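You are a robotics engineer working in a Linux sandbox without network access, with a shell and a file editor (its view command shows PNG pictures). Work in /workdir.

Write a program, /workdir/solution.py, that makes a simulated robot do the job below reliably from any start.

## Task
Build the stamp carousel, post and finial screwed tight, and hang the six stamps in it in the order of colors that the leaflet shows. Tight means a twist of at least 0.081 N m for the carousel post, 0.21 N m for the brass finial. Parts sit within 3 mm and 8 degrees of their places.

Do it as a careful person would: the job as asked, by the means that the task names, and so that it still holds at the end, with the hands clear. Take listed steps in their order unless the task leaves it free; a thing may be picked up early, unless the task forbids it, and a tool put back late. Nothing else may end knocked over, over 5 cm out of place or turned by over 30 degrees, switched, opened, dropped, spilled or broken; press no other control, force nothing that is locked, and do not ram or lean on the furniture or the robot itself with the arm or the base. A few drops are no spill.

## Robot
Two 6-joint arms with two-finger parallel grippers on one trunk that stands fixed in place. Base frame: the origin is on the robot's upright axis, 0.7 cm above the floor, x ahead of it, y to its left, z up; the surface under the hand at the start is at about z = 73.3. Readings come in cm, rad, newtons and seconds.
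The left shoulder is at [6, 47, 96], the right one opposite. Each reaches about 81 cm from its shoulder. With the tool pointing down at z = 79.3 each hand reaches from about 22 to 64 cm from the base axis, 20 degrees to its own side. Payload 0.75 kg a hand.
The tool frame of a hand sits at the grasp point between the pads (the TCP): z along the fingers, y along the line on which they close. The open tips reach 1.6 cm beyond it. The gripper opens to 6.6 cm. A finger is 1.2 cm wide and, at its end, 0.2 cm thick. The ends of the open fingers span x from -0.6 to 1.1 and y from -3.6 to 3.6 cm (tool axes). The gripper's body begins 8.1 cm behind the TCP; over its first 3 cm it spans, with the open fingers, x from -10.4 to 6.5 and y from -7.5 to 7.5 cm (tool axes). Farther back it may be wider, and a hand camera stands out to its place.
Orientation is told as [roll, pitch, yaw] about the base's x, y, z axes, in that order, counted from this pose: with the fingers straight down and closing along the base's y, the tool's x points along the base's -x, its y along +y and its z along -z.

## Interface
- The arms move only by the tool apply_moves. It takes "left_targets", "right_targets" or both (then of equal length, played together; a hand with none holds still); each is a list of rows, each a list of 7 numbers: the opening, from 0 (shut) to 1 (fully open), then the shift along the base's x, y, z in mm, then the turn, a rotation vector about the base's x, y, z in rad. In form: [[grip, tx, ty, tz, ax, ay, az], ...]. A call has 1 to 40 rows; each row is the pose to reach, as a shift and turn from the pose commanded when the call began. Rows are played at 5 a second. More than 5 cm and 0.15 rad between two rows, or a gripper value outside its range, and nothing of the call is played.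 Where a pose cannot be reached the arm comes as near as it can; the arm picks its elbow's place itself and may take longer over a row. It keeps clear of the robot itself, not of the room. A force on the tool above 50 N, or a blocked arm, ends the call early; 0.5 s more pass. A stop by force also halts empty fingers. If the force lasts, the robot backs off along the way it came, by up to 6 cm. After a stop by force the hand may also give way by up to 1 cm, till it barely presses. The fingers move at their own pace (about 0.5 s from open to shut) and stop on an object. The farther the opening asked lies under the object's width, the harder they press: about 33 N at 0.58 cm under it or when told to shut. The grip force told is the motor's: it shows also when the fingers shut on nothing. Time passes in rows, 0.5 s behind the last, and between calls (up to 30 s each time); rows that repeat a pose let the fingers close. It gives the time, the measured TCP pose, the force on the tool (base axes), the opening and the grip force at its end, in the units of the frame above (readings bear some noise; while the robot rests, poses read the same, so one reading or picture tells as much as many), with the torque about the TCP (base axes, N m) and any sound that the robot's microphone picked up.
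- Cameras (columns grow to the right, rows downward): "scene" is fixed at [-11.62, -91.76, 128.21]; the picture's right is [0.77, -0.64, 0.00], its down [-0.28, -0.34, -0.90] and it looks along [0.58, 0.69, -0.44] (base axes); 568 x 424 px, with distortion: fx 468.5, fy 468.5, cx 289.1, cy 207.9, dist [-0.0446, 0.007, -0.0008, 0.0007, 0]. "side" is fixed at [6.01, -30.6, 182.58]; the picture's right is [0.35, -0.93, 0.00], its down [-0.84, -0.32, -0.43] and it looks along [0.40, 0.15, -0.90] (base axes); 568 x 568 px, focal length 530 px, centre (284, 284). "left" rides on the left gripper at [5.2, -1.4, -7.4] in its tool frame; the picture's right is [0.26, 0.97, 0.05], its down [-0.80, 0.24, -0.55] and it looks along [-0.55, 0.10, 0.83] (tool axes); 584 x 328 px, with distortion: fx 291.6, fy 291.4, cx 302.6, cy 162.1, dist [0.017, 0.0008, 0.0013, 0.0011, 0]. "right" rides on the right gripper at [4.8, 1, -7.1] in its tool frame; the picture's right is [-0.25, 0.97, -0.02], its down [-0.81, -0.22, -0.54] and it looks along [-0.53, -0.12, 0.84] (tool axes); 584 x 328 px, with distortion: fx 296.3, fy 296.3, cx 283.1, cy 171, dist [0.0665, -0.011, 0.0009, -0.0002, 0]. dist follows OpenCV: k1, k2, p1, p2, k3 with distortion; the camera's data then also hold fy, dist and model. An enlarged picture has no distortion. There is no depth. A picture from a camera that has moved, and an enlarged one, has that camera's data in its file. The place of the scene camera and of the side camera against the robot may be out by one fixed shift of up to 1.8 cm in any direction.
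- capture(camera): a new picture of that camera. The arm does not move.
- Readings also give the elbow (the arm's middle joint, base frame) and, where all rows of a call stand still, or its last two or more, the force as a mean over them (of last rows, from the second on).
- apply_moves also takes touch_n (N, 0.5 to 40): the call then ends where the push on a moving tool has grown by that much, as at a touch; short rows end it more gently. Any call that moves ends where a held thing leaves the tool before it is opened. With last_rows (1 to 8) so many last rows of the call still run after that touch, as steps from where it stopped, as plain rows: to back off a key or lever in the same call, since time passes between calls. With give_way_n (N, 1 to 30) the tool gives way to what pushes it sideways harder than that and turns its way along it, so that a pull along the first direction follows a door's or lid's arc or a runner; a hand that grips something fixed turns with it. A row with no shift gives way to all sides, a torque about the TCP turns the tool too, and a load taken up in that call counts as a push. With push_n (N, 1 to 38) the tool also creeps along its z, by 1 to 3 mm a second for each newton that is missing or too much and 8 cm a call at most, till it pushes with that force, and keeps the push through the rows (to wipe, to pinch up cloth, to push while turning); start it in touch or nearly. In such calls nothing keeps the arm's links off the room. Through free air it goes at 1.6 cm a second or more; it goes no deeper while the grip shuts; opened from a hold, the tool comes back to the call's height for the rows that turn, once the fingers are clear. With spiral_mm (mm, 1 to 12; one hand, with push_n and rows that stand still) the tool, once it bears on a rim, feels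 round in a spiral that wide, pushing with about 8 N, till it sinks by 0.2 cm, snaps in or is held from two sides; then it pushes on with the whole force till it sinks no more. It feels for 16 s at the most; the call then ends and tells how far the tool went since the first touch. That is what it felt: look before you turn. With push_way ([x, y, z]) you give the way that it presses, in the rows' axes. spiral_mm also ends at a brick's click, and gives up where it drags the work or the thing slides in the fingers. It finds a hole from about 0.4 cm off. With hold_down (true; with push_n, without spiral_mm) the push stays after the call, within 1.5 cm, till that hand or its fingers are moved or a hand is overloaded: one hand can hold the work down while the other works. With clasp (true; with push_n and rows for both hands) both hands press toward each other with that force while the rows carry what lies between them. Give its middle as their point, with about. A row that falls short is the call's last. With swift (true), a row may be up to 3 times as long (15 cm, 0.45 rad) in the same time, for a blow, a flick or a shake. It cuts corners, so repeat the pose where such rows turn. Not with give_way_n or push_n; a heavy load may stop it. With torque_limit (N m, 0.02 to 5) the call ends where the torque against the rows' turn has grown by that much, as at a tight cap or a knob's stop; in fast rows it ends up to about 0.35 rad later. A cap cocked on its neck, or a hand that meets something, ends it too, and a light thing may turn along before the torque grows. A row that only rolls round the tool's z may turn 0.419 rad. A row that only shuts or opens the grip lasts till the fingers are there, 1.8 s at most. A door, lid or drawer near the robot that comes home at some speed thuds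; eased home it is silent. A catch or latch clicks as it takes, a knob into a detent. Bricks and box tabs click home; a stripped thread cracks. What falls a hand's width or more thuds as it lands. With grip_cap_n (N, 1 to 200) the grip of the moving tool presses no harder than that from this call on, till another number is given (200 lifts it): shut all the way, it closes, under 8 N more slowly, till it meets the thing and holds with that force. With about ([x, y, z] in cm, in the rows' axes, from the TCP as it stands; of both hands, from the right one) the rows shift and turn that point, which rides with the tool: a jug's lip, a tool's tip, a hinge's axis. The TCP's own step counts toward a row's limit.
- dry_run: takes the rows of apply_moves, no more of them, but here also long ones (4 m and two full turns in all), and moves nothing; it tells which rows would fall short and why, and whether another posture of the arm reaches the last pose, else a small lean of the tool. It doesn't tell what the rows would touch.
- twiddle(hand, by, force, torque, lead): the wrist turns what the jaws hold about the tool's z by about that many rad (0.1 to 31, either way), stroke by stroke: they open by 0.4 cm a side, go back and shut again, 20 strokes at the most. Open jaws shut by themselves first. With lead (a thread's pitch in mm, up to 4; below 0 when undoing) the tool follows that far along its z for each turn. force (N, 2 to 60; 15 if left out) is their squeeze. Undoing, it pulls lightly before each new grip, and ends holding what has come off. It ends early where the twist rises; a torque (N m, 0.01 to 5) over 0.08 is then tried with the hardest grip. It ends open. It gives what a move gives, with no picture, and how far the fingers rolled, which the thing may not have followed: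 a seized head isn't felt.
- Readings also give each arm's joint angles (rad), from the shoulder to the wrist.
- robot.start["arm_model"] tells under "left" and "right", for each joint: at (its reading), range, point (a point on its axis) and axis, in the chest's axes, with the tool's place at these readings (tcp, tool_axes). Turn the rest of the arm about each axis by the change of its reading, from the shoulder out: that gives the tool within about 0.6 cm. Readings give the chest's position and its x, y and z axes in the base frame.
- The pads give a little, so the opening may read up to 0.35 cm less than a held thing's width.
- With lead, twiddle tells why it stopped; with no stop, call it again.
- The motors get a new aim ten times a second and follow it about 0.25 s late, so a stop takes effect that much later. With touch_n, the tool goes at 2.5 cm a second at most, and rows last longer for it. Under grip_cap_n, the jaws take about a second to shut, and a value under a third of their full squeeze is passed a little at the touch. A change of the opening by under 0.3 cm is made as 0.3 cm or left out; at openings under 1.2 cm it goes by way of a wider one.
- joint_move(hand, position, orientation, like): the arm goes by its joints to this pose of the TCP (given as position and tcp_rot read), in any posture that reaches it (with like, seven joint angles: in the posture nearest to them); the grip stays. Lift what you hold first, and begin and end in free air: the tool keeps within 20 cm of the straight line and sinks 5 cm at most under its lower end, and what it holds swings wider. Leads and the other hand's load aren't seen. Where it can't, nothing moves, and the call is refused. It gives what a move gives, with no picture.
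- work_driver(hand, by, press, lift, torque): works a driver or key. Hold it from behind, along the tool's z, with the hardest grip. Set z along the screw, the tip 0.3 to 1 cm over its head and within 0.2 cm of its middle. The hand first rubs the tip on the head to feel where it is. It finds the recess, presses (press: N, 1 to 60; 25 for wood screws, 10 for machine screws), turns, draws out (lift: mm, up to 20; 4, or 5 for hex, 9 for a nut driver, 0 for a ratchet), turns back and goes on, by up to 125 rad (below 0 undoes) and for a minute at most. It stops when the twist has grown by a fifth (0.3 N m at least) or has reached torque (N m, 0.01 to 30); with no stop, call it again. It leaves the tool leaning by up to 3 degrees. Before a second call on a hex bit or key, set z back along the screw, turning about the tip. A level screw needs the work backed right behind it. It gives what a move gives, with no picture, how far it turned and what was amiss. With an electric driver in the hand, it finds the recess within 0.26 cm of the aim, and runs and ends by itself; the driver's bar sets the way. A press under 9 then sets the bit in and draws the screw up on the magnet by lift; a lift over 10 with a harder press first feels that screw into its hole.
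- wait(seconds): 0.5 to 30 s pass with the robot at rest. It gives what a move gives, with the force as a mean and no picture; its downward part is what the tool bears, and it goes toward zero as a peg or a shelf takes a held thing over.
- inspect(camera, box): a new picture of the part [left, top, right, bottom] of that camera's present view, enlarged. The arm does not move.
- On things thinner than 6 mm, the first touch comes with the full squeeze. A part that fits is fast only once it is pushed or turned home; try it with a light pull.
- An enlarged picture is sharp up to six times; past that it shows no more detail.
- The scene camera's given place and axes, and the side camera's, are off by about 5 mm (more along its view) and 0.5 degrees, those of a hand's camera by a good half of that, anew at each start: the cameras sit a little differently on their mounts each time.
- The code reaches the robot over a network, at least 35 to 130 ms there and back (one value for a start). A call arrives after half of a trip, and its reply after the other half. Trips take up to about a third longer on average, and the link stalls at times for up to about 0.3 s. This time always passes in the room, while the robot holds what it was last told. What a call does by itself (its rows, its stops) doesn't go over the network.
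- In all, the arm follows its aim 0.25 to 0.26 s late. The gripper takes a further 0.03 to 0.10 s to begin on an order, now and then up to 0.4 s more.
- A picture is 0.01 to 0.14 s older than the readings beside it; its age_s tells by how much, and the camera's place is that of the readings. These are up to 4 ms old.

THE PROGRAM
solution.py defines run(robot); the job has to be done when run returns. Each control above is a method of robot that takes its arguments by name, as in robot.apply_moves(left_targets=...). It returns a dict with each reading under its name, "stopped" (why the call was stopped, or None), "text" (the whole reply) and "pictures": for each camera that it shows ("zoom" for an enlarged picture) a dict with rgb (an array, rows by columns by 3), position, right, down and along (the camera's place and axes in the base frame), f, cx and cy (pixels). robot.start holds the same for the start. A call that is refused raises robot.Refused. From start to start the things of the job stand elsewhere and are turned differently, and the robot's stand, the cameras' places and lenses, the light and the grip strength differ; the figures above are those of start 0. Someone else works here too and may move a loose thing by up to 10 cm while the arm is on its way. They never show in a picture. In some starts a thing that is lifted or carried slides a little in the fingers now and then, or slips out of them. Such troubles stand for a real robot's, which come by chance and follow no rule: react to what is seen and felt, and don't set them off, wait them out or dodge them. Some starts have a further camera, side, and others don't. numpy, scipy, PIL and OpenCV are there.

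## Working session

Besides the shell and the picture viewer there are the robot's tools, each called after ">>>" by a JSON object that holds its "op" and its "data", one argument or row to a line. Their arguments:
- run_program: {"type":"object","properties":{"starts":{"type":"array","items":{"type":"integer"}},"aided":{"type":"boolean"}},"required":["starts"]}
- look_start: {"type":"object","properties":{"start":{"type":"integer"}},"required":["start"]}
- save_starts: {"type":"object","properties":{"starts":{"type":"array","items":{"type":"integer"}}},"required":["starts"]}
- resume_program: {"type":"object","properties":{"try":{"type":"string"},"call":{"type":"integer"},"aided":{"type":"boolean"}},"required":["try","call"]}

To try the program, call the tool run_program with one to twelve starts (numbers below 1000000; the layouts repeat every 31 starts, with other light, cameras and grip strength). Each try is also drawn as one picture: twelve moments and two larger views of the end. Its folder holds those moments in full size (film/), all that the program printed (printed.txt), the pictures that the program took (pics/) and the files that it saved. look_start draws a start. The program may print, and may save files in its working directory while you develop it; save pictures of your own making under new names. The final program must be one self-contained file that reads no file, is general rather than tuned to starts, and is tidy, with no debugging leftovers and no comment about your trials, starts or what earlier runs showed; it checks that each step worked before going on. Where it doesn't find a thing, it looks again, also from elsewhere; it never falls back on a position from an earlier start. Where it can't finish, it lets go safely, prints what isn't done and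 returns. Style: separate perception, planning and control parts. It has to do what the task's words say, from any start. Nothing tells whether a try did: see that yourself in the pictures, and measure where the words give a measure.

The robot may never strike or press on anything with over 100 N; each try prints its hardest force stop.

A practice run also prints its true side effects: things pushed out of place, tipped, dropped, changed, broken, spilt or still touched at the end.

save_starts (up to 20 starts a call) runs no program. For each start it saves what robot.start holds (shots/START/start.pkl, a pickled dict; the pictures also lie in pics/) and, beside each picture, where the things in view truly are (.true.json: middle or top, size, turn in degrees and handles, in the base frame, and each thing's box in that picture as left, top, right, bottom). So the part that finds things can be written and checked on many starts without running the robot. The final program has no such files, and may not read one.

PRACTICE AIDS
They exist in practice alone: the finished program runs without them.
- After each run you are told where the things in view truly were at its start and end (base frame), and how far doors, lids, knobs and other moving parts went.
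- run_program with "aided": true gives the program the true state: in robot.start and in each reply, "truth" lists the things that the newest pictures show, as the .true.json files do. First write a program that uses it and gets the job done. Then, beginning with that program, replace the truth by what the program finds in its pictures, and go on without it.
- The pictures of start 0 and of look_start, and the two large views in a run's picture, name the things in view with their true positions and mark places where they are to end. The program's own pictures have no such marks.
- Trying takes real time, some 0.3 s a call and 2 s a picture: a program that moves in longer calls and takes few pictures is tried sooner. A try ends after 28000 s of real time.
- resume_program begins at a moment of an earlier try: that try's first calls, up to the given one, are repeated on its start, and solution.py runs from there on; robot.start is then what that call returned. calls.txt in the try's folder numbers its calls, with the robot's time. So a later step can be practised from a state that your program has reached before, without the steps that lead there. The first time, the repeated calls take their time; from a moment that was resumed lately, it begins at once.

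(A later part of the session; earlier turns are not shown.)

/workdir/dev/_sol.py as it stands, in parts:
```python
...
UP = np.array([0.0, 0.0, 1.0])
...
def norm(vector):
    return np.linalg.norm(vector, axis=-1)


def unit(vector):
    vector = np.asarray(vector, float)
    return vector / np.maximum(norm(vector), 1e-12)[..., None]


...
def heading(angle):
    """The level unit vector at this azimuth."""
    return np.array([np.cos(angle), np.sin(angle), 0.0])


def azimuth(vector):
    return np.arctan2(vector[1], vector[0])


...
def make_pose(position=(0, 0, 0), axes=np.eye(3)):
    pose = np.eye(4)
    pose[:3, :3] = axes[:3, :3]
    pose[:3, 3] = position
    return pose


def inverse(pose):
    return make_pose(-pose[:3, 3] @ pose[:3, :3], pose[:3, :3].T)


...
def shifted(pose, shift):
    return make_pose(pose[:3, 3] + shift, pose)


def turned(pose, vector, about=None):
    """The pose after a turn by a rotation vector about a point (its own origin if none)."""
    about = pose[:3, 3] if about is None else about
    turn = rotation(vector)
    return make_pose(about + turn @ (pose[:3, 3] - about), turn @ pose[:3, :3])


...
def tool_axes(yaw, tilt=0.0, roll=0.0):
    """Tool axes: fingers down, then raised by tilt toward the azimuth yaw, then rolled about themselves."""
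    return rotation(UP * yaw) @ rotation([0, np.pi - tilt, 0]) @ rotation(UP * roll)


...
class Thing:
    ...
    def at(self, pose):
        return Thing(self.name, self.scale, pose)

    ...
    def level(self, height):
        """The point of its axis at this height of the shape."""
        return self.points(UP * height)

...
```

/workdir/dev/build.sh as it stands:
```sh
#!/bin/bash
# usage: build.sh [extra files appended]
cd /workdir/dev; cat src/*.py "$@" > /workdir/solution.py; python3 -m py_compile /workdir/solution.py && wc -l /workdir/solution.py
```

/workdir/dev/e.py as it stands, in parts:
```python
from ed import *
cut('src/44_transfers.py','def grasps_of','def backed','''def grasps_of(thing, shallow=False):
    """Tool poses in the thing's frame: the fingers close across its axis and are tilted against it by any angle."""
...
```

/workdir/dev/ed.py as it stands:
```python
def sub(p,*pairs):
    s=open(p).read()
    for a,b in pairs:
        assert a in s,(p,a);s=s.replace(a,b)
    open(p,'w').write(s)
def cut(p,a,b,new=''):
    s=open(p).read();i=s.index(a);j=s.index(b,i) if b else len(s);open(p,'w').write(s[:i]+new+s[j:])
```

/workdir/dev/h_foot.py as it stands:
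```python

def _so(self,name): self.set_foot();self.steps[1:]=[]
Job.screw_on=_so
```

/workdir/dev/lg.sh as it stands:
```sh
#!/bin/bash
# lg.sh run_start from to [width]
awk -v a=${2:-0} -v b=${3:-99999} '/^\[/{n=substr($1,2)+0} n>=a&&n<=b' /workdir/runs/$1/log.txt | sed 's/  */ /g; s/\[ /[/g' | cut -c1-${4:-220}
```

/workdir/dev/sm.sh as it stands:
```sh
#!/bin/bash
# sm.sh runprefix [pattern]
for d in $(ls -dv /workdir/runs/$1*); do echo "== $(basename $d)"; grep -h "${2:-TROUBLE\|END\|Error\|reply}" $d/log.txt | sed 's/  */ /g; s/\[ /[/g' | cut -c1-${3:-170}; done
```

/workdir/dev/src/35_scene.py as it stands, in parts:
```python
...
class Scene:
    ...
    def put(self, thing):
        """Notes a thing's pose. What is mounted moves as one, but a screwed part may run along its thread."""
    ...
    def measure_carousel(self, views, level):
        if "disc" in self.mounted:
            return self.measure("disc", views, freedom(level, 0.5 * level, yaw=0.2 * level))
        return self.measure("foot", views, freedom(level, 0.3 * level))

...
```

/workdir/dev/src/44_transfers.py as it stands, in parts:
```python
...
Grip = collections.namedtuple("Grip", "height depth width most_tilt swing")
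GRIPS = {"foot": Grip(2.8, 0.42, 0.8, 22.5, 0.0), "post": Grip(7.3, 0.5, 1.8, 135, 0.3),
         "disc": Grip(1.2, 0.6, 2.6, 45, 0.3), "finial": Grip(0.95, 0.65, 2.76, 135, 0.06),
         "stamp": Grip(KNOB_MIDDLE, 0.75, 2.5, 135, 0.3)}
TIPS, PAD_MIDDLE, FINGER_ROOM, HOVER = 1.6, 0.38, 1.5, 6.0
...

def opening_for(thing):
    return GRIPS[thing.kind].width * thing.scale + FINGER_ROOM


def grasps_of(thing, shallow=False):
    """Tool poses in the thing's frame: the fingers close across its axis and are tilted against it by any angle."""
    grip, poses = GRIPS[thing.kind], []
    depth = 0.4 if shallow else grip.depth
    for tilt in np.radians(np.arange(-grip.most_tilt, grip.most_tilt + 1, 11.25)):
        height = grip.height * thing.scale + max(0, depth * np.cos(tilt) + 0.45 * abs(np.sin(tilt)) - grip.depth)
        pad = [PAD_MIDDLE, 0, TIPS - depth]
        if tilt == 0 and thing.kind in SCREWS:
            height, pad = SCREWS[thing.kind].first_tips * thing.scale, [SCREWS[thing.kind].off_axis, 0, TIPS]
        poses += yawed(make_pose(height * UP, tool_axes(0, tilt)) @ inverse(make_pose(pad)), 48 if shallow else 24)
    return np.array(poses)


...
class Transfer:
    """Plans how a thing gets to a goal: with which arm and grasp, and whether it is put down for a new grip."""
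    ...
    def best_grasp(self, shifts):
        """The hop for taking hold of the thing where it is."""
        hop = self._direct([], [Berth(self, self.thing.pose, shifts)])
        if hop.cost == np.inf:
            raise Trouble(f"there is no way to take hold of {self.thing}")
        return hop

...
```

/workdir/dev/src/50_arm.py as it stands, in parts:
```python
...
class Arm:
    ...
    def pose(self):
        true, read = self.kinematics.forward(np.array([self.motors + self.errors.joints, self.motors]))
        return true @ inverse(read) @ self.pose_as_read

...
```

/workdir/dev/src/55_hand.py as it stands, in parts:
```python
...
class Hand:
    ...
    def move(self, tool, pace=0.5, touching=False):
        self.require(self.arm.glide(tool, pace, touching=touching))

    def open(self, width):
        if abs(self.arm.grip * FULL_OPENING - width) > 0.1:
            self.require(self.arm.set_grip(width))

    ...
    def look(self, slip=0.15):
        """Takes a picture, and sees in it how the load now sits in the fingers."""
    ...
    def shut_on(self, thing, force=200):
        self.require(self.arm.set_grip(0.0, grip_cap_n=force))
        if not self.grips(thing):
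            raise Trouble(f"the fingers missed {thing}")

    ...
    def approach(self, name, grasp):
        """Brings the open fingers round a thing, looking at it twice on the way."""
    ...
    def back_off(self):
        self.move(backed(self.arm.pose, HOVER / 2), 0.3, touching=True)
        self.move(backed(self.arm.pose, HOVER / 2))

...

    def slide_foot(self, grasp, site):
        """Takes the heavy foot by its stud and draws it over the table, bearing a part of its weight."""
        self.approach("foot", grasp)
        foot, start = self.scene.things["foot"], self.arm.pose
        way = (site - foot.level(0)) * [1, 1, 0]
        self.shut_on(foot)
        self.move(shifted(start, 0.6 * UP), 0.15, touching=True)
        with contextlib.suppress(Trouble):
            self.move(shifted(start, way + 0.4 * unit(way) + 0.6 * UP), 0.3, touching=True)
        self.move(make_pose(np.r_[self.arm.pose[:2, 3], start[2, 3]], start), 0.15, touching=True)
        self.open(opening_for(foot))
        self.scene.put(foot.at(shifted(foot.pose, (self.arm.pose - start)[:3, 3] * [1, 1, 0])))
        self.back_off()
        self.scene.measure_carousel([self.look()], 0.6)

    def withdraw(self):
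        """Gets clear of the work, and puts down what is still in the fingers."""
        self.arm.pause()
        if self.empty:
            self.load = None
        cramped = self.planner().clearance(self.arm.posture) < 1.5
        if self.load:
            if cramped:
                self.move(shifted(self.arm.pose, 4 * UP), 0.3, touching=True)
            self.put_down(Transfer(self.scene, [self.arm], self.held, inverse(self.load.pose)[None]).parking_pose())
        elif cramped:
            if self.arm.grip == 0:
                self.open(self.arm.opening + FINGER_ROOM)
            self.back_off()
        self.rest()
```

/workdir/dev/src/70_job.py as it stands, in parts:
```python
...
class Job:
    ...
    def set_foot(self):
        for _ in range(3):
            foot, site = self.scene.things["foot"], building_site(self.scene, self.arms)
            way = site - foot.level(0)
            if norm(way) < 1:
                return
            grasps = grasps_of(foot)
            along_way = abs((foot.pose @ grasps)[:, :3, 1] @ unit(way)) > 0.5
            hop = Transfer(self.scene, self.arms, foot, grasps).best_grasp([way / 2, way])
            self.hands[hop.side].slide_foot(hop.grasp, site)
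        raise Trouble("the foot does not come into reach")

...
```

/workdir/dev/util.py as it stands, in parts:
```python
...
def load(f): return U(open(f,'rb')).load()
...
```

```bash
cd /workdir/dev && cat > e1.py <<'EOF'
from ed import *
p='src/44_transfers.py'
cut(p,"def opening_for","def grasps_of",'''def opening_for(thing):
    return GRIPS[thing.kind].width * thing.scale + FINGER_ROOM * (0.65 if thing.kind == "foot" else 1)


def stud_grasps(foot, way):
    """Tool poses in the foot's frame, nearly upright, with one finger behind its stud and one ahead on a way."""
    stud, yaw = GRIPS["foot"].height * foot.scale * UP, azimuth(way @ foot.pose[:3, :3])
    leans = [np.zeros(3)] + [size * heading(k * np.pi / 6) for size in (0.1, 0.2, 0.3, 0.4) for k in range(12)]
    pad = make_pose([PAD_MIDDLE, 0, TIPS - GRIPS["foot"].depth])
    return np.array([turned(make_pose(stud + 0.5 * norm(own) * UP, tool_axes(yaw + side)), own) @ inverse(pad)
                     for own in leans for side in (np.pi / 2, -np.pi / 2)])


''')
sub(p,('Grip(2.8, 0.42, 0.8, 22.5, 0.0)','Grip(2.8, 0.3, 0.8, 0, 0.0)'))
p='src/55_hand.py'
cut(p,"    def slide_foot","    def withdraw",'''    def slide_foot(self, grasp, site):
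        """Takes the heavy foot by its stud, with the fingertips resting on the boss, and draws it over the table."""
        self.approach("foot", grasp)
        self.move(shifted(self.arm.pose, -0.45 * UP), 0.1, touching=True)
        foot, start = self.scene.things["foot"], self.arm.pose
        way = (site - foot.level(0)) * [1, 1, 0]
        self.shut_on(foot)
        self.move(shifted(start, way + 0.8 * unit(way)), 0.3, touching=True)
        self.move(make_pose(self.arm.pose[:3, 3], start), 0.15, touching=True)
        self.open(opening_for(foot))
        self.scene.put(foot.at(shifted(foot.pose, (self.arm.pose - start)[:3, 3] * [1, 1, 0])))
        self.back_off()
        self.scene.measure_carousel([self.look()], 0.6)

''')
p='src/70_job.py'
cut(p,"            grasps = grasps_of(foot)","            self.hands[hop.side].slide_foot",'''            hop = Transfer(self.scene, self.arms, foot, stud_grasps(foot, way)).best_grasp([way / 2, way])
''')
EOF
python3 e1.py && ./build.sh h_log.py h2.py h_foot.py && python3 - <<'EOF'
import json,glob,numpy as np
out=[]
for s in range(31):
    T={}
    for f in glob.glob(f'/workdir/shots/{s}/**/*.true.json',recursive=True):
        d=json.load(open(f)); d=d if isinstance(d,list) else d.get('things',d)
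        for t in d: T[t['name']]=t
    c=T['carousel foot']['centre']; out.append(round(min(np.hypot(c[0]-6,c[1]-y) for y in(47,-47))))
print(out)
EOF
```

```text
2320 /workdir/solution.py
[51, 61, 55, 51, 55, 52, 44, 59, 56, 51, 59, 59, 45, 61, 58, 56, 53, 65, 56, 58, 57, 56, 51, 64, 54, 60, 52, 58, 54, 53, 65]
```

>>> {"op": "run_program", "data": {
  "starts": [5,11],
  "aided": true
}}

```text
start 5: the program ran to its end; ended at 217 s after 131 calls; force stops 0; side effects: none; picture: runs/029_start5/film.png
truly, at the start (base frame, cm): carousel foot middle [47.0, -15.5, 76.4], turned 84.0 degrees; stamp holder disc middle [55.7, -47.9, 76.2], turned 174.0 degrees; red office stamp middle [56.0, 7.5, 78.2], turned -15.0 degrees; yellow office stamp middle [32.9, 8.4, 78.8], turned -173.0 degrees; green office stamp middle [45.7, 9.6, 78.8], turned 113.0 degrees; blue office stamp middle [28.1, 22.4, 76.0], turned -83.0 degrees; white office stamp middle [44.7, 15.0, 78.8], turned -136.0 degrees; black office stamp middle [41.4, -2.6, 76.0], turned -8.0 degrees; carousel post middle [39.0, -37.0, 82.0], turned 51.0 degrees; brass finial middle [43.0, -35.1, 76.4], turned -43.0 degrees; stamp board middle [42.8, 12.7, 75.1], turned -91.0 degrees; carousel board middle [47.6, -44.5, 75.5], turned -84.0 degrees
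truly, at the end (base frame, cm): carousel foot middle [36.1, -14.6, 76.4], turned 76.0 degrees; stamp holder disc middle [55.7, -47.9, 76.2], turned 174.0 degrees; red office stamp middle [56.0, 7.5, 78.2], turned -15.0 degrees; yellow office stamp middle [32.9, 8.4, 78.8], turned -173.0 degrees; green office stamp middle [45.7, 9.6, 78.8], turned 113.0 degrees; blue office stamp middle [28.1, 22.4, 76.0], turned -83.0 degrees; white office stamp middle [44.7, 15.0, 78.8], turned -136.0 degrees; black office stamp middle [41.4, -2.6, 76.0], turned -8.0 degrees; carousel post middle [39.0, -37.0, 82.0], turned 51.0 degrees; brass finial middle [43.0, -35.1, 76.4], turned -43.0 degrees; carousel board middle [47.6, -44.5, 75.5], turned -84.0 degrees
left: []

start 11: the program ran to its end; ended at 254 s after 135 calls; force stops 0; side effects: none; picture: runs/029_start11/film.png
truly, at the start (base frame, cm): carousel foot middle [52.4, -10.7, 75.3], turned 10.0 degrees; stamp holder disc middle [58.9, -28.1, 75.1], turned 19.0 degrees; red office stamp middle [47.2, 36.5, 77.0], turned -25.0 degrees; yellow office stamp middle [33.6, 13.9, 77.0], turned 124.0 degrees; green office stamp middle [63.3, 15.7, 77.0], turned 73.0 degrees; blue office stamp middle [42.5, 6.2, 74.9], turned 11.0 degrees; white office stamp middle [62.7, 32.5, 77.0], turned 178.0 degrees; black office stamp middle [32.9, 25.6, 77.0], turned 61.0 degrees; carousel post middle [47.4, -26.7, 80.4], turned -142.0 degrees; brass finial middle [45.1, -52.0, 74.7], turned 77.0 degrees; stamp board middle [48.3, 22.3, 74.1], turned -86.0 degrees; carousel board middle [55.3, -35.4, 74.5], turned -81.0 degrees
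truly, at the end (base frame, cm): carousel foot middle [40.5, -9.2, 75.3], turned 6.0 degrees; stamp holder disc middle [58.9, -28.1, 75.1], turned 19.0 degrees; red office stamp middle [47.2, 36.5, 77.0], turned -25.0 degrees; yellow office stamp middle [33.6, 13.9, 77.0], turned 124.0 degrees; green office stamp middle [63.3, 15.7, 77.0], turned 73.0 degrees; blue office stamp middle [42.5, 6.2, 74.9], turned 11.0 degrees; white office stamp middle [62.7, 32.5, 77.0], turned 178.0 degrees; black office stamp middle [32.9, 25.6, 77.0], turned 61.0 degrees; carousel post middle [47.4, -26.7, 80.4], turned -142.0 degrees; brass finial middle [45.1, -52.0, 74.7], turned 77.0 degrees; carousel board middle [55.3, -35.4, 74.5], turned -81.0 degrees; stamp board middle [48.3, 22.3, 74.1], turned -86.0 degrees
left: []
```

```bash
cd /workdir/dev && for s in 5 11; do echo == $s; ./lg.sh 029_start$s 118 200 150 | grep "move\|shut\|TROUBLE\|fit.*foot\|END" | head -12; done
```

```text
== 5
[119] fit q0.82 s1.1 foot p[46.61 -15.32 75.04] lean[0. 0.] yaw-0 s1.030 d [-0. -0.1 -0.4] vsT [-4 2 2] Tyaw 84 tilt 0
[120] move err [1.1 0.7 1.7] right p[46.72 -14.96 79.09] lean[5.18 3.04] F[-7.4 -4.8 5.5] M[-0.35 0.25 0.04] w1.80 g0
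[121] shut -0.05 right p[46.59 -14.91 79.06] lean[5. 2.99] F[-9.6 -7.3 7.1] M[-0.16 0.33 -0.04] w0.77 g33
[122] move err [11. -6.7 -0.4] right p[35.62 -14. 79.05] lean[5.77 2.68] F[19.2 8.4 -8.7] M[-0.25 0.17 0.05] w0.78 g33
[123] move err [0.2 -0.2 -0. ] right p[35.64 -14.02 79.05] lean[5.32 3.07] F[-11.2 -10.3 3.5] M[0.2 -0.13 0.06] w0.76 g33
[125] move err [0.9 -1.3 -0.9] right p[35.56 -14.34 81.97] lean[5.09 3.05] F[-0.8 -0.8 -9.9] M[0.29 -0.12 0.01] w1.76 g0
[126] move err [0.8 -0.3 0.3] right p[35.37 -14.53 84.99] lean[5.13 3.02] F[0. -0.1 -9. ] M[0.16 -0.32 0.05] w1.76 g0
[128] fit q0.86 s0.6 foot p[35.72 -14.37 75.01] lean[0. 0.] yaw-0 s1.030 d [0.8 0.4 -0.2] vsT [-4 2 2] Tyaw 76 tilt 0
[131] END []
== 11
[118] fit q0.80 s0.6 foot p[51.67 -10.91 73.93] lean[0. 0.] yaw-0 s0.931 d [-0.8 -2.6 -1.1] vsT [-7 -2 1] Tyaw 10 tilt 0
[119] move err [0.8 -0.7 0.3] right p[50.69 -11.24 80.89] lean[14.62 8.12] F[-14.5 -10.4 3.8] M[-0.25 0.21 -0.04] w1.76 g0
[120] move err [0.5 -0.7 0.2] right p[51.43 -10.8 78.02] lean[14.63 8.43] F[-13.9 -11.9 3.8] M[-0.23 0.23 -0.04] w1.76 g0
[122] fit q0.74 s1.1 foot p[51.68 -10.89 73.92] lean[0. 0.] yaw-1 s0.931 d [0.1 0.1 -0.1] vsT [-7 -2 1] Tyaw 10 tilt 0
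[124] move err [2.5 1.3 2.3] right p[51.69 -10.62 77.75] lean[15.07 8.85] F[-7.7 -6.1 3.5] M[0.12 -0.06 -0.01] w1.76 g0
[125] shut -0.04 right p[51.58 -10.6 77.68] lean[14.68 8.8 ] F[-5.2 -4.5 2.2] M[-0.24 0.25 0. ] w0.70 g31
[126] move err [4.7 -2.7 -0.2] right p[39.69 -8.87 77.73] lean[15.63 8.53] F[14. 11.2 -8.2] M[-0.22 0.11 0.04] w0.74 g31
[127] move err [-0.3 0.2 0.1] right p[39.66 -8.85 77.74] lean[15.1 8.81] F[-10.3 -12.7 1.9] M[0.27 -0.11 0.07] w0.70 g31
[129] move err [-0.2 2.3 1. ] right p[38.89 -9.03 80.77] lean[15.34 9.27] F[9.7 11.7 -7.2] M[0.22 -0.21 0.14] w1.72 g0
[130] move err [0.4 0.8 0.4] right p[38.13 -9.43 83.66] lean[15.26 9.32] F[10. 12.8 -6.2] M[0.25 -0.23 0.06] w1.72 g0
[132] fit q0.79 s0.6 foot p[39.84 -9.32 73.95] lean[0. 0.] yaw-1 s0.931 d [1.4 -2.5 0.3] vsT [-7 -1 1] Tyaw 6 tilt 0
[135] END []
```

```bash
cd /workdir/dev && ./build.sh h_log.py h2.py
```

```text
2317 /workdir/solution.py
```

>>> {"op": "run_program", "data": {
  "starts": [0,1,2,3,4,6],
  "aided": true
}}

```text
start 0: the program ran to its end; ended at 1608 s after 1197 calls; force stops 0; side effects: none; picture: runs/030_start0/film.png
truly, at the start (base frame, cm): carousel foot middle [41.5, -10.5, 74.8], turned -56.0 degrees; stamp holder disc middle [53.7, -54.1, 74.7], turned -151.0 degrees; red office stamp middle [44.6, 0.2, 74.4], turned 147.0 degrees; yellow office stamp middle [51.4, 17.4, 74.4], turned 93.0 degrees; green office stamp middle [54.3, 22.9, 76.6], turned -153.0 degrees; blue office stamp middle [53.2, 29.7, 76.6], turned 101.0 degrees; white office stamp middle [41.7, 15.1, 77.2], turned 178.0 degrees; black office stamp middle [31.6, 7.0, 77.2], turned 109.0 degrees; carousel post middle [37.3, -43.5, 80.2], turned -133.0 degrees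; brass finial middle [28.4, -44.3, 74.2], turned 45.0 degrees; stamp board middle [36.3, 14.6, 73.6], turned -79.0 degrees; carousel leaflet middle [65.5, -14.5, 86.5], turned -87.0 degrees; carousel board middle [46.8, -51.5, 74.0], turned -94.0 degrees
truly, at the end (base frame, cm): carousel foot middle [30.1, -10.3, 74.8], turned -77.0 degrees; stamp holder disc middle [30.0, -10.3, 86.9], turned -70.0 degrees; red office stamp middle [26.7, -14.3, 85.5], turned 141.0 degrees; yellow office stamp middle [31.8, -15.2, 85.5], turned 21.0 degrees; green office stamp middle [35.1, -11.1, 85.5], turned 81.0 degrees; blue office stamp middle [33.4, -6.3, 85.5], turned -39.0 degrees; white office stamp middle [28.2, -5.5, 85.5], turned -160.0 degrees; black office stamp middle [24.9, -9.4, 85.5], turned 81.0 degrees; carousel post middle [30.1, -10.3, 82.1], turned -176.0 degrees; brass finial middle [30.1, -10.3, 88.7], turned -11.0 degrees; carousel board middle [47.2, -51.6, 74.0], turned -94.0 degrees
Trouble: the fingers missed the foot.
Trouble: the right arm stopped: stopped in row 8 (right hand): the held thing left the tool; the commanded pose is now the measured one.
Trouble: the disc does not find the post.
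left: []

start 1: the program ran to its end; ended at 1194 s after 809 calls; force stops 0; side effects: none; picture: runs/030_start1/film.png
truly, at the start (base frame, cm): carousel foot middle [45.9, -0.9, 75.8], turned 128.0 degrees; stamp holder disc middle [62.9, -37.3, 75.7], turned 1.0 degrees; red office stamp middle [50.8, 31.6, 78.3], turned -109.0 degrees; yellow office stamp middle [42.1, 30.3, 78.3], turned 105.0 degrees; green office stamp middle [29.2, 38.0, 77.7], turned 162.0 degrees; blue office stamp middle [45.8, 37.7, 78.3], turned -136.0 degrees; white office stamp middle [32.3, 20.9, 77.7], turned -140.0 degrees; black office stamp middle [51.4, 18.7, 77.7], turned -131.0 degrees; carousel post middle [41.4, -24.6, 81.4], turned 139.0 degrees; brass finial middle [38.1, -25.3, 75.8], turned 16.0 degrees; stamp board middle [48.1, 31.7, 74.5], turned -84.0 degrees; carousel board middle [51.5, -32.7, 75.0], turned -86.0 degrees; carousel leaflet middle [73.9, 6.6, 87.5], turned -84.0 degrees
truly, at the end (base frame, cm): carousel foot middle [37.4, -6.9, 75.8], turned 118.0 degrees; stamp holder disc middle [37.4, -6.9, 88.4], turned 27.0 degrees; red office stamp middle [37.1, -12.3, 86.8], turned 177.0 degrees; yellow office stamp middle [41.9, -9.8, 86.8], turned 57.0 degrees; green office stamp middle [42.3, -4.3, 86.8], turned -63.0 degrees; blue office stamp middle [37.6, -1.4, 86.8], turned -3.0 degrees; white office stamp middle [32.9, -4.0, 86.8], turned -123.0 degrees; black office stamp middle [32.6, -9.3, 86.8], turned -64.0 degrees; carousel post middle [37.4, -6.9, 83.3], turned -69.0 degrees; brass finial middle [37.4, -6.9, 90.2], turned -140.0 degrees; stamp board middle [48.1, 31.7, 74.5], turned -84.0 degrees; carousel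 board middle [51.5, -32.7, 75.0], turned -86.0 degrees
left: []

start 2: the program ran to its end; ended at 1129 s after 813 calls; force stops 0; side effects: none; picture: runs/030_start2/film.png
truly, at the start (base frame, cm): carousel foot middle [45.2, -9.0, 75.2], turned -59.0 degrees; stamp holder disc middle [54.8, -46.7, 75.1], turned 25.0 degrees; red office stamp middle [59.3, 23.6, 77.6], turned -28.0 degrees; yellow office stamp middle [35.7, 15.8, 74.9], turned -101.0 degrees; green office stamp middle [54.4, 24.8, 77.6], turned 67.0 degrees; blue office stamp middle [55.8, 11.0, 77.6], turned -28.0 degrees; white office stamp middle [52.3, 34.8, 77.0], turned 143.0 degrees; black office stamp middle [33.0, 13.6, 77.0], turned 13.0 degrees; carousel post middle [36.5, -37.3, 80.4], turned 108.0 degrees; brass finial middle [58.8, -34.8, 74.7], turned -19.0 degrees; stamp board middle [50.1, 18.0, 74.0], turned -88.0 degrees
truly, at the end (base frame, cm): carousel foot middle [37.5, -6.3, 75.2], turned -76.0 degrees; stamp holder disc middle [37.4, -6.3, 86.9], turned 113.0 degrees; red office stamp middle [34.4, -10.3, 85.5], turned -37.0 degrees; yellow office stamp middle [39.4, -10.9, 85.5], turned 22.0 degrees; green office stamp middle [42.4, -6.9, 85.5], turned 82.0 degrees; blue office stamp middle [40.4, -2.3, 85.5], turned -36.0 degrees; white office stamp middle [35.5, -1.7, 85.5], turned 22.0 degrees; black office stamp middle [32.5, -5.7, 85.5], turned 82.0 degrees; carousel post middle [37.5, -6.3, 82.2], turned 174.0 degrees; brass finial middle [37.5, -6.3, 88.6], turned 3.0 degrees; carousel board middle [42.5, -44.1, 74.5], turned -83.0 degrees
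left: []

start 3: the program ran to its end; ended at 1120 s after 798 calls; force stops 0; side effects: none; picture: runs/030_start3/film.png
truly, at the start (base frame, cm): carousel foot middle [45.2, -14.6, 76.0], turned 91.0 degrees; stamp holder disc middle [49.4, -38.9, 75.9], turned 87.0 degrees; red office stamp middle [30.3, 7.6, 77.9], turned 56.0 degrees; yellow office stamp middle [56.4, 9.7, 77.9], turned 8.0 degrees; green office stamp middle [36.7, 21.9, 78.5], turned 84.0 degrees; blue office stamp middle [35.5, 27.9, 78.5], turned 104.0 degrees; white office stamp middle [38.6, 34.5, 78.5], turned 36.0 degrees; black office stamp middle [55.7, 26.2, 77.9], turned -58.0 degrees; carousel post middle [34.7, -34.2, 81.6], turned -174.0 degrees; brass finial middle [32.8, -27.6, 76.1], turned -54.0 degrees; stamp board middle [40.8, 25.0, 74.7], turned -87.0 degrees; carousel board middle [42.2, -41.5, 75.2], turned -96.0 degrees
truly, at the end (base frame, cm): carousel foot middle [32.1, -8.3, 76.0], turned 67.0 degrees; stamp holder disc middle [32.1, -8.3, 88.4], turned 111.0 degrees; red office stamp middle [28.8, -12.4, 86.9], turned -39.0 degrees; yellow office stamp middle [34.0, -13.3, 86.9], turned 20.0 degrees; green office stamp middle [37.3, -9.1, 86.9], turned -101.0 degrees; blue office stamp middle [35.4, -4.2, 86.9], turned 142.0 degrees; white office stamp middle [30.1, -3.4, 86.9], turned 21.0 degrees; black office stamp middle [26.8, -7.5, 86.9], turned -99.0 degrees; carousel post middle [32.1, -8.3, 83.4], turned -88.0 degrees; brass finial middle [32.1, -8.3, 90.2], turned 148.0 degrees; carousel board middle [42.2, -41.5, 75.2], turned -96.0 degrees; stamp board middle [40.8, 25.0, 74.7], turned -87.0 degrees
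left: []

start 4: the program ran to its end; ended at 1450 s after 1020 calls; force stops 0; side effects: none; picture: runs/030_start4/film.png
truly, at the start (base frame, cm): carousel foot middle [46.1, -9.4, 76.1], turned 108.0 degrees; stamp holder disc middle [46.1, -43.6, 75.9], turned 42.0 degrees; white office stamp middle [49.8, 17.0, 78.5], turned 34.0 degrees; yellow office stamp middle [30.0, 26.6, 78.5], turned -141.0 degrees; green office stamp middle [42.1, 11.6, 78.5], turned -73.0 degrees; blue office stamp middle [48.5, 26.6, 78.5], turned 177.0 degrees; red office stamp middle [42.7, 19.1, 78.5], turned -30.0 degrees; black office stamp middle [27.9, 19.5, 78.5], turned -1.0 degrees; carousel post middle [32.1, -32.2, 81.5], turned 63.0 degrees; brass finial middle [34.9, -39.9, 76.1], turned -29.0 degrees; stamp board middle [39.4, 22.0, 74.8], turned -50.0 degrees; carousel leaflet middle [69.4, -7.9, 87.8], turned -89.0 degrees; carousel board middle [38.9, -42.8, 75.3], turned -101.0 degrees
truly, at the end (base frame, cm): carousel foot middle [31.7, -5.9, 76.1], turned 85.0 degrees; stamp holder disc middle [31.8, -5.8, 88.2], turned 86.0 degrees; white office stamp middle [49.8, 17.0, 78.5], turned 34.0 degrees; yellow office stamp middle [51.1, 6.5, 77.9], turned 96.0 degrees; green office stamp middle [36.5, -3.6, 86.7], turned -64.0 degrees; blue office stamp middle [48.5, 26.6, 78.5], turned 177.0 degrees; red office stamp middle [42.7, 19.1, 78.5], turned -30.0 degrees; black office stamp middle [27.9, 19.5, 78.5], turned -1.0 degrees; carousel post middle [31.7, -5.9, 83.3], turned 146.0 degrees; brass finial middle [31.7, -5.9, 90.0], turned 8.0 degrees; carousel board middle [38.9, -42.8, 75.3], turned -101.0 degrees; stamp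 board middle [39.4, 22.0, 74.8], turned -50.0 degrees
Trouble: the disc is not where it was seen.
Trouble: the yellow stamp is not seen in the fingers.
Trouble: the disc is not where it was seen.
Trouble: the disc is not where it was seen.
Trouble: the disc is not where it was seen.
Stopped: 5 tries went wrong.
left: ['hang the yellow stamp', 'hang the white stamp', 'hang the black stamp', 'hang the red stamp', 'hang the blue stamp']

start 6: the program ran to its end; ended at 1384 s after 1044 calls; force stops 0; side effects: none; picture: runs/030_start6/film.png
truly, at the start (base frame, cm): carousel foot middle [43.0, -22.3, 75.6], turned -106.0 degrees; stamp holder disc middle [48.7, -43.3, 75.5], turned 154.0 degrees; red office stamp middle [52.5, 23.5, 77.4], turned 122.0 degrees; yellow office stamp middle [31.2, 8.5, 77.4], turned 121.0 degrees; green office stamp middle [49.8, 16.6, 78.0], turned 138.0 degrees; blue office stamp middle [32.1, 20.1, 78.0], turned -164.0 degrees; white office stamp middle [39.7, 2.6, 78.0], turned 111.0 degrees; black office stamp middle [29.9, 29.3, 77.4], turned -36.0 degrees; carousel post middle [37.6, -41.8, 80.9], turned 67.0 degrees; brass finial middle [43.4, -55.8, 75.7], turned 109.0 degrees; stamp board middle [42.4, 14.9, 74.4], turned -71.0 degrees; carousel board middle [44.3, -50.7, 74.9], turned -83.0 degrees; carousel leaflet middle [72.1, -4.8, 87.4], turned -85.0 degrees
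truly, at the end (base frame, cm): carousel foot middle [34.0, -10.1, 75.6], turned -114.0 degrees; stamp holder disc middle [34.0, -10.1, 87.4], turned -155.0 degrees; red office stamp middle [33.6, -15.1, 86.0], turned 177.0 degrees; yellow office stamp middle [38.1, -13.0, 86.0], turned -125.0 degrees; green office stamp middle [38.6, -8.0, 86.0], turned 116.0 degrees; blue office stamp middle [34.4, -5.1, 86.0], turned 175.0 degrees; white office stamp middle [29.9, -7.2, 86.0], turned 55.0 degrees; black office stamp middle [29.4, -12.2, 86.0], turned 114.0 degrees; carousel post middle [34.0, -10.1, 82.7], turned -2.0 degrees; brass finial middle [34.0, -10.1, 89.1], turned -173.0 degrees; carousel board middle [44.3, -50.6, 74.9], turned -83.0 degrees
Trouble: the white stamp does not sit well.
left: []
```

```bash
cd /workdir/dev && ./sm.sh 030 "TROUBLE\|END\|Error\|heard\|SITS" 130
```

```text
== 030_start0
[122] TROUBLE the fingers missed the foot
[351] TROUBLE the right arm stopped: stopped in row 8 (right hand): the held thing left the tool; the commanded pose is now the me
[574] TROUBLE the disc does not find the post
[924] SITS True [0.9 -0.7 -0.6] [-0. 0. 0.2] TRUE tan -0.1 rad -0.1 dz -1.4 yaw 0 tilt 0
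[1013] SITS True [0.3 -0.4 -0.2] [-0. 0. 0.] TRUE tan -0.2 rad 0.8 dz -1.4 yaw 0 tilt 0
[1094] SITS True [0.4 0.3 -0.3] [0. 0. 0.1] TRUE tan -0.4 rad 0.1 dz -1.4 yaw 1 tilt 0
[1128] SITS True [0.2 1.1 0.5] [-0. 0. -0.1] TRUE tan 0.0 rad 0.1 dz -1.4 yaw 1 tilt 0
[1161] SITS True [-0.5 -0.2 1. ] [-0. -0. -0.2] TRUE tan -0.5 rad -0.5 dz -1.4 yaw 0 tilt 0
[1194] SITS True [-0.4 0.1 -0.7] [-0. -0. -0.2] TRUE tan 0.3 rad 0.8 dz -1.4 yaw 1 tilt 0
[1197] END []
== 030_start1
[567] SITS True [-0.3 1.2 -1.4] [-0. 0. 0.2] TRUE tan 0.4 rad 0.6 dz -1.6 yaw 0 tilt 0
[635] SITS True [-0.1 0.1 0.5] [-0. 0. -0.3] TRUE tan -0.2 rad -0.0 dz -1.6 yaw 0 tilt 0
[695] SITS True [0.2 0.2 -0.4] [-0. 0. 0.] TRUE tan 0.2 rad 0.5 dz -1.6 yaw 0 tilt 0
[727] SITS True [-0.3 -0.4 -0.5] [-0. 0. -0.] TRUE tan 0.4 rad 0.1 dz -1.6 yaw -1 tilt 0
[765] SITS True [0.1 -1.8 1.2] [0. -0. 0.5] TRUE tan -0.2 rad -0.0 dz -1.6 yaw 0 tilt 0
[804] SITS True [0. 0.7 -1.6] [-0. 0. -0.2] TRUE tan -0.8 rad 1.5 dz -1.6 yaw 0 tilt 0
[809] END []
== 030_start2
[564] SITS True [-0.1 -0.4 0.1] [-0. -0. -0.1] TRUE tan -0.1 rad 0.6 dz -1.4 yaw -1 tilt 0
[668] SITS True [-1.8 -0.4 2.3] [-0. -0. -0.1] TRUE tan -0.5 rad 0.4 dz -1.4 yaw -1 tilt 0
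[708] SITS True [-0.7 -0.7 0. ] [-0. -0. 0.1] TRUE tan -0.1 rad 0.3 dz -1.4 yaw 0 tilt 0
[743] SITS True [0.4 -0.5 0.4] [-0. -0. 0.4] TRUE tan -0.0 rad -0.3 dz -1.4 yaw -1 tilt 0
[777] SITS True [-0.9 0.3 -0. ] [-0. -0. -0.3] TRUE tan 0.5 rad 0.1 dz -1.4 yaw -1 tilt 0
[810] SITS True [-0.4 0.2 0.1] [-0. 0. 0.2] TRUE tan -0.1 rad 0.3 dz -1.4 yaw 1 tilt 0
[813] END []
== 030_start3
[572] SITS True [1.2 -0.5 1.2] [0. -0. -0.3] TRUE tan -0.2 rad -0.1 dz -1.5 yaw -2 tilt 0
[638] SITS True [0.4 -0.4 -0.5] [0. 0. 0.1] TRUE tan 0.2 rad 0.8 dz -1.5 yaw -1 tilt 0
[677] SITS True [0.3 -0.8 -0.5] [-0. -0. -0.1] TRUE tan -0.2 rad -0.0 dz -1.5 yaw 0 tilt 0
[720] SITS True [-0.6 0.1 -0.6] [0. 0. 0.1] TRUE tan -1.3 rad 0.8 dz -1.5 yaw 0 tilt 0
[757] SITS True [-0.1 -0.5 0.9] [0. 0. 0.1] TRUE tan -1.1 rad 0.3 dz -1.5 yaw 0 tilt 0
[795] SITS True [0.4 -0.9 -0.4] [0. -0. -0.1] TRUE tan -0.2 rad -0.0 dz -1.5 yaw 1 tilt 0
[798] END []
== 030_start4
[630] SITS True [0.1 -1.4 -0.9] [0. 0. 0.2] TRUE tan 0.8 rad 0.2 dz -1.5 yaw 0 tilt 0
[657] TROUBLE the disc is not where it was seen
[741] TROUBLE the yellow stamp is not seen in the fingers
[825] TROUBLE the disc is not where it was seen
[913] TROUBLE the disc is not where it was seen
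[1000] TROUBLE the disc is not where it was seen
[1003] TROUBLE 5 tries went wrong
[1020] END ['hang the yellow stamp', 'hang the white stamp', 'hang the black stamp', 'hang the red stamp', 'hang the blue stamp']
== 030_start6
[746] SITS True [0.1 -0.1 -0.3] [0. 0. 0.2] TRUE tan 0.5 rad -0.0 dz -1.4 yaw 1 tilt 0
[788] SITS True [-0.4 0. -0.6] [-0. 0. -0.1] TRUE tan 0.2 rad 0.6 dz -1.4 yaw 0 tilt 0
[853] SITS True [-0. -0.8 -0.1] [0. 0. -0.] TRUE tan -0.3 rad 0.1 dz -1.4 yaw 2 tilt 0
[893] SITS True [0.4 0.2 0. ] [-0. 0. -0.2] TRUE tan 0.4 rad 0.4 dz -1.4 yaw -2 tilt 0
[928] SITS False [-1.7 -1.2 1. ] [0. 0. -0.3] TRUE tan 0.2 rad 0.0 dz -1.4 yaw -1 tilt 0
[928] TROUBLE the white stamp does not sit well
[1002] SITS True [0.5 -0.3 0.3] [-0. 0. -0.] TRUE tan 0.2 rad 0.0 dz -1.4 yaw 0 tilt 0
[1041] SITS True [-0.4 -0.9 1.8] [-0. 0. 0.] TRUE tan -0.4 rad -0.0 dz -1.4 yaw 0 tilt 0
[1044] END []
```

```bash
cd /workdir/dev && ./lg.sh 030_start4 631 660 170 | grep -v "move\|settle"; ./lg.sh 030_start4 725 742 170 | grep -v "move\|settle"; ./lg.sh 030_start4 815 826 170 | grep -v "move\|settle"; cat vw.py
```

```text
[631] STEP hang the yellow stamp cpu 22
[631] HOP yellow left tilt 33 cost 3.9 [36.24 -8.78 83.37] True
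[632] go left [0.85 0.52 1.62 -0.17 1.57 2.88] [1.3 -0.8 2.2]
[634] fit q0.70 s0.6 yellow p[30.27 26.44 75.08] lean[0. 0.] yaw40 s0.994 d [0.2 0.7 -0.2] vsT [3 -2 -1] Tyaw -141 tilt 0
[638] fit q0.60 s1.3 yellow p[30.29 26.43 75.1 ] lean[0. 0.] yaw40 s0.994 d [0.2 -0.1 0.2] vsT [3 -2 -1] Tyaw -141 tilt 0
[639] shut -0.15 left p[30.41 26.29 81.48] lean[-13.14 28.95] F[6.1 -6.8 7.4] M[0.09 0.32 0.13] w2.34 g33
[642] fit q0.60 s0.6 yellow p[30.4 26.42 79.76] lean[-0.04 0.23] yaw39 s0.994 d [0.8 -0.5 -3.1] vsT [3 -3 -1] Tyaw -141 tilt 1
[642] fit q0.61 s0.6 yellow p[30.41 26.42 79.77] lean[-0.11 0.22] yaw39 s0.994 d [0.9 -0.5 -3. ] vsT [3 -3 -1] Tyaw -141 tilt 1
[642] in hand [0.64 -0.05 1.16] [-32.1 -0. -47.5] w 2.34
[644] go left [1.34 0.48 1.33 -0.35 0.82 0.64] [-1.7 -1.3 0.7]
[646] fit q0.57 s0.6 yellow p[24.11 -8.92 89.44] lean[-0.36 -0.02] yaw-125 s0.994 d [0.1 -0.1 -0. ] vsT [1 -1 0] Tyaw 54 tilt 2
[646] fit q0.61 s0.6 yellow p[24.11 -8.92 89.44] lean[-0.27 -0.07] yaw-125 s0.994 d [0.1 -0.1 -0. ] vsT [1 -1 0] Tyaw 54 tilt 2
[646] in hand [0.64 -0.05 1.16] [-31.9 -0.1 -47.6] w 2.34
[646] fit q0.82 s0.3 disc p[31.8 -6.03 87.3 ] lean[-0. 0.] yaw86 s0.994 d [-2.2 -2.3 0.5] vsT [0 -2 -1] Tyaw 86 tilt 0
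[647] go left [1.09 0.82 0.82 -0.16 0.93 0.29] [-0.1 2.6 1.1]
[650] fit q0.68 s0.2 yellow p[38.37 -10.54 83.86] lean[-1.94 2.24] yaw-124 s0.994 d [-0.9 1.2 -2.7] vsT [1 -2 -2] Tyaw 57 tilt 5
[650] in hand [1.01 -0.04 1.24] [-29.2 -0.1 -49.3] w 2.28
[650] fit q0.86 s0.3 disc p[31.79 -6.03 87.31] lean[-0. 0.] yaw86 s0.994 d [-0.1 0. 0. ] vsT [0 -2 -1] Tyaw 86 tilt 0
[657] fit q0.70 s0.2 yellow p[36.06 -8.9 84.01] lean[-0.08 0.18] yaw-124 s0.994 d [0. 0.1 0.1] vsT [1 -2 -2] Tyaw 58 tilt 2
[657] in hand [1.02 -0.03 1.22] [-28.8 -0. -49.5] w 2.28
[657] fit q0.00 s0.0 disc p[31.79 -6.03 87.31] lean[-0. 0.] yaw86 s0.994 d [0. 0. 0.] vsT [0 -2 -1] Tyaw 86 tilt 0
[657] fit q0.00 s0.0 disc p[31.79 -6.03 87.31] lean[-0. 0.] yaw86 s0.994 d [0. 0. 0.] vsT [0 -2 -1] Tyaw 86 tilt 0
[657] TROUBLE the disc is not where it was seen
[725] fit q0.64 s0.6 yellow p[50.86 6.51 74.47] lean[0. 0.] yaw44 s0.994 d [-0.4 1.5 1.1] vsT [1 -2 -1] Tyaw 45 tilt 0
[729] fit q0.56 s1.3 yellow p[50.89 6.46 74.41] lean[0. 0.] yaw45 s0.994 d [0.3 -0.4 -0.6] vsT [1 -2 -2] Tyaw 45 tilt 0
[729] fit q0.65 s1.3 yellow p[50.93 6.4 74.37] lean[0. 0.] yaw43 s0.994 d [0.8 -1.1 -1. ] vsT [1 -3 -2] Tyaw 45 tilt 0
[731] shut -0.15 left p[50.76 6.52 80.8 ] lean[16.1 -27.82] F[4.7 -3.5 4.9] M[0.18 0.08 -0.13] w2.34 g34
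[734] fit q0.66 s0.6 yellow p[50.62 6.4 79.38] lean[1.05 -1.28] yaw45 s0.994 d [-0. -1. -0.6] vsT [1 -3 -2] Tyaw 45 tilt 0
[734] in hand [0.41 -0.04 1.04] [-33.3 0.2 -46.6] w 2.34
[735] go left [1.35 0.48 1.35 -0.4 0.79 0.7 ] [-1.9 0.1 -2.4]
[737] fit q0.67 s0.6 yellow p[23.92 -8.87 89.13] lean[-0.11 0.01] yaw56 s0.994 d [-0.1 0.1 0.1] vsT [0 -2 0] Tyaw 56 tilt 2
[737] in hand [0.41 -0.04 1.03] [-33.3 0.3 -46.6] w 2.34
[737] fit q0.79 s0.3 disc p[31.78 -6.02 87.31] lean[-0. 0.] yaw86 s0.994 d [-0.9 -0.2 0.1] vsT [0 -2 -1] Tyaw 86 tilt 0
[738] go left [1.09 0.79 0.89 -0.18 0.86 0.3 ] [1.6 1.7 1.1]
[741] fit q0.13 s0.2 yellow p[38.19 -10.37 84.2 ] lean[0.82 -0.53] yaw56 s0.994 d [-1. 1.3 0.6] vsT [0 -2 4] Tyaw 57 tilt 4
[741] fit q0.20 s0.2 yellow p[38.3 -10.35 84.01] lean[10.06 -8.46] yaw59 s0.994 d [5.4 -3.1 -2.2] vsT [7 -6 2] Tyaw 57 tilt 4
[741] TROUBLE the yellow stamp is not seen in the fingers
[815] fit q0.71 s0.6 yellow p[37.84 27.96 80. ] lean[0.85 1.84] yaw-1 s0.994 d [0.4 0.4 -0.5] vsT [3 -2 -2] Tyaw -180 tilt 0
[815] in hand [0.45 -0.03 0.99] [-33.5 0.1 -46.5] w 2.34
[816] go left [1.35 0.47 1.37 -0.38 0.77 0.66] [-0.3 2. 1.4]
[818] fit q0.63 s0.6 yellow p[24.08 -8.74 89.63] lean[-0.43 0.06] yaw-124 s0.994 d [-0.4 0.3 0.2] vsT [1 -1 0] Tyaw 57 tilt 2
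[818] in hand [0.48 -0.05 0.94] [-33.3 -0.2 -46.6] w 2.34
[818] fit q0.85 s0.3 disc p[31.78 -6.05 87.32] lean[-0. 0.] yaw86 s0.994 d [-1. -0.4 0.2] vsT [0 -2 -1] Tyaw 86 tilt 0
[819] go left [1.08 0.79 0.89 -0.14 0.85 0.25] [-0.1 0.6 0.1]
[822] fit q0.68 s0.2 yellow p[38.28 -10.54 84.14] lean[0.1 -0.04] yaw-124 s0.994 d [0. -0.1 -0. ] vsT [1 -1 -1] Tyaw 56 tilt 2
[822] in hand [0.48 -0.04 0.95] [-33.3 0.1 -46.6] w 2.34
[822] fit q0.85 s0.3 disc p[31.78 -6.05 87.32] lean[-0. 0.] yaw86 s0.994 d [-0. 0. -0.] vsT [0 -2 -1] Tyaw 86 tilt 0
[825] fit q0.61 s0.1 yellow p[35.92 -8.92 84.2 ] lean[-0.08 -0.05] yaw-124 s0.994 d [-0.2 -0. 0.1] vsT [0 -2 -2] Tyaw 56 tilt 2
[825] in hand [0.48 -0.06 0.93] [-33.2 -0. -46.7] w 2.34
[825] fit q0.00 s0.0 disc p[31.78 -6.05 87.32] lean[-0. 0.] yaw86 s0.994 d [0. 0. 0.] vsT [0 -2 -1] Tyaw 86 tilt 0
[825] fit q0.00 s0.0 disc p[31.78 -6.05 87.32] lean[-0. 0.] yaw86 s0.994 d [0. 0. 0.] vsT [0 -2 -1] Tyaw 86 tilt 0
[825] TROUBLE the disc is not where it was seen
from util import *
d=sorted(glob.glob('/workdir/runs/%s*'%sys.argv[1]),key=len)[0];V={v.number:v for v in load(d+'/views.pkl')}
ks=[int(x) for x in sys.argv[2:]] or list(V)[-6:]
ims=[]
for k in ks:
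    im=draw(V[k],getattr(V[k],'fits',[]));cv2.putText(im,'%d %s'%(k,V[k].side),(4,16),0,.55,(255,0,255),2);ims.append(im)
mont(ims,'../view/a.png',3,560)
```

```bash
cd /workdir/dev && python3 vw.py 030_start4 646 650 657 741 && grep -n "def shows" -A8 src/20_views.py; ./lg.sh 030_start0 116 123 170; ./lg.sh 030_start0 335 353 170 | grep -v "settle"
```

```text
68:    def shows(self, point, margin=0.0):
69-        """Whether a point is inside the picture's frame, by a margin in cm."""
70-        depth, pixel = (point - self.eye) @ self.pose[:3, 2], self.project(point)
71-        return depth > 2 and min(*pixel, *(self.size - pixel)) > margin * self.focal[0] / depth
72-
73-    def softened(self, pixels):
74-        """The picture with its dark tones spread out, blurred to suit steps of so many pixels."""
75-        return cv2.GaussianBlur(cv2.LUT(self.rgb, self.TONES), (0, 0), max(0.7, 0.5 * pixels))
76-
[116] fit q0.83 s0.5 foot p[41.14 -10.74 73.21] lean[0. 0.] yaw-0 s0.995 d [-0.6 -0.7 -0.1] vsT [-4 -2 0] Tyaw -56 tilt 0
[117] move err [-1.8 -2.3 -1. ] right p[40.65 -10.81 80.25] lean[4.5 2.74] F[-8.3 -8.4 2. ] M[0.26 -0.17 -0.02] w1.74 g0
[118] move err [0.4 0.1 1. ] right p[41.12 -10.42 77.47] lean[4.79 2.72] F[-10.5 -9.8 4.7] M[-0.32 0.16 0.02] w1.74 g0
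[120] fit q0.44 s1.0 foot p[41.14 -10.75 73.21] lean[0. 0.] yaw-0 s0.995 d [0. -0.1 -0. ] vsT [-17 89 -1] Tyaw -56 tilt 0
[120] fit q0.44 s1.0 foot p[41.14 -10.75 73.21] lean[0. 0.] yaw-0 s0.995 d [0. -0. -0.] vsT [-17 89 -1] Tyaw -56 tilt 0
[120] settle True 0 [0.3 0.2 1. ]
[121] move err [0.7 0.2 1.4] right p[41.19 -10.4 77.15] lean[4.86 2.82] F[-10.9 -9.3 3.9] M[-0.26 0.16 0. ] w1.74 g0
[122] TROUBLE the fingers missed the foot
[336] fit q0.62 s2.7 post p[29.99 -9.87 75.52] lean[-0. 0.] yaw-73 s0.995 d [0.3 -0.5 -0.2] vsT [-3 -2 -2] Tyaw -167 tilt 0
[337] STEP put the disc on cpu 32
[337] HOP disc right tilt 0 cost 0.5 [29.99 -9.87 85.96] True
[339] go right [-0.15 0.62 1.48 -0. 1.05 -0.13] [1. -0.7 1.8]
[341] fit q0.93 s0.6 disc p[53.27 -54.13 73.71] lean[0.04 0.11] yaw29 s0.995 d [0.3 -0. -1.4] vsT [-4 0 -2] Tyaw -151 tilt 0
[342] move err [0.2 -0.7 0.5] right p[53.66 -54.2 78.95] lean[0.11 -0.14] F[3.1 0.7 4.8] M[0. 0.29 0.08] w4.09 g0
[343] move err [-1.4 -0.1 0.1] right p[53.51 -54.13 75.92] lean[0.01 -0.07] F[1. 0.6 4.7] M[0. 0.32 0.1 ] w4.09 g0
[345] fit q0.87 s1.0 disc p[53.28 -54.13 73.69] lean[0.04 0.11] yaw29 s0.995 d [0.2 -0. -0.2] vsT [-4 0 -2] Tyaw -151 tilt 0
[350] shut -0.05 right p[53.65 -54.16 75.75] lean[0.13 -0.08] F[6.4 -0.9 7. ] M[0.01 0.5 0.08] w2.54 g33
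[351] reply apply_moves {} {'stopped': 'stopped in row 8 (right hand): the held thing left the tool; the commanded pose is now the measured one'}
[351] TROUBLE the right arm stopped: stopped in row 8 (right hand): the held thing left the tool; the commanded pose is now the measured one
```

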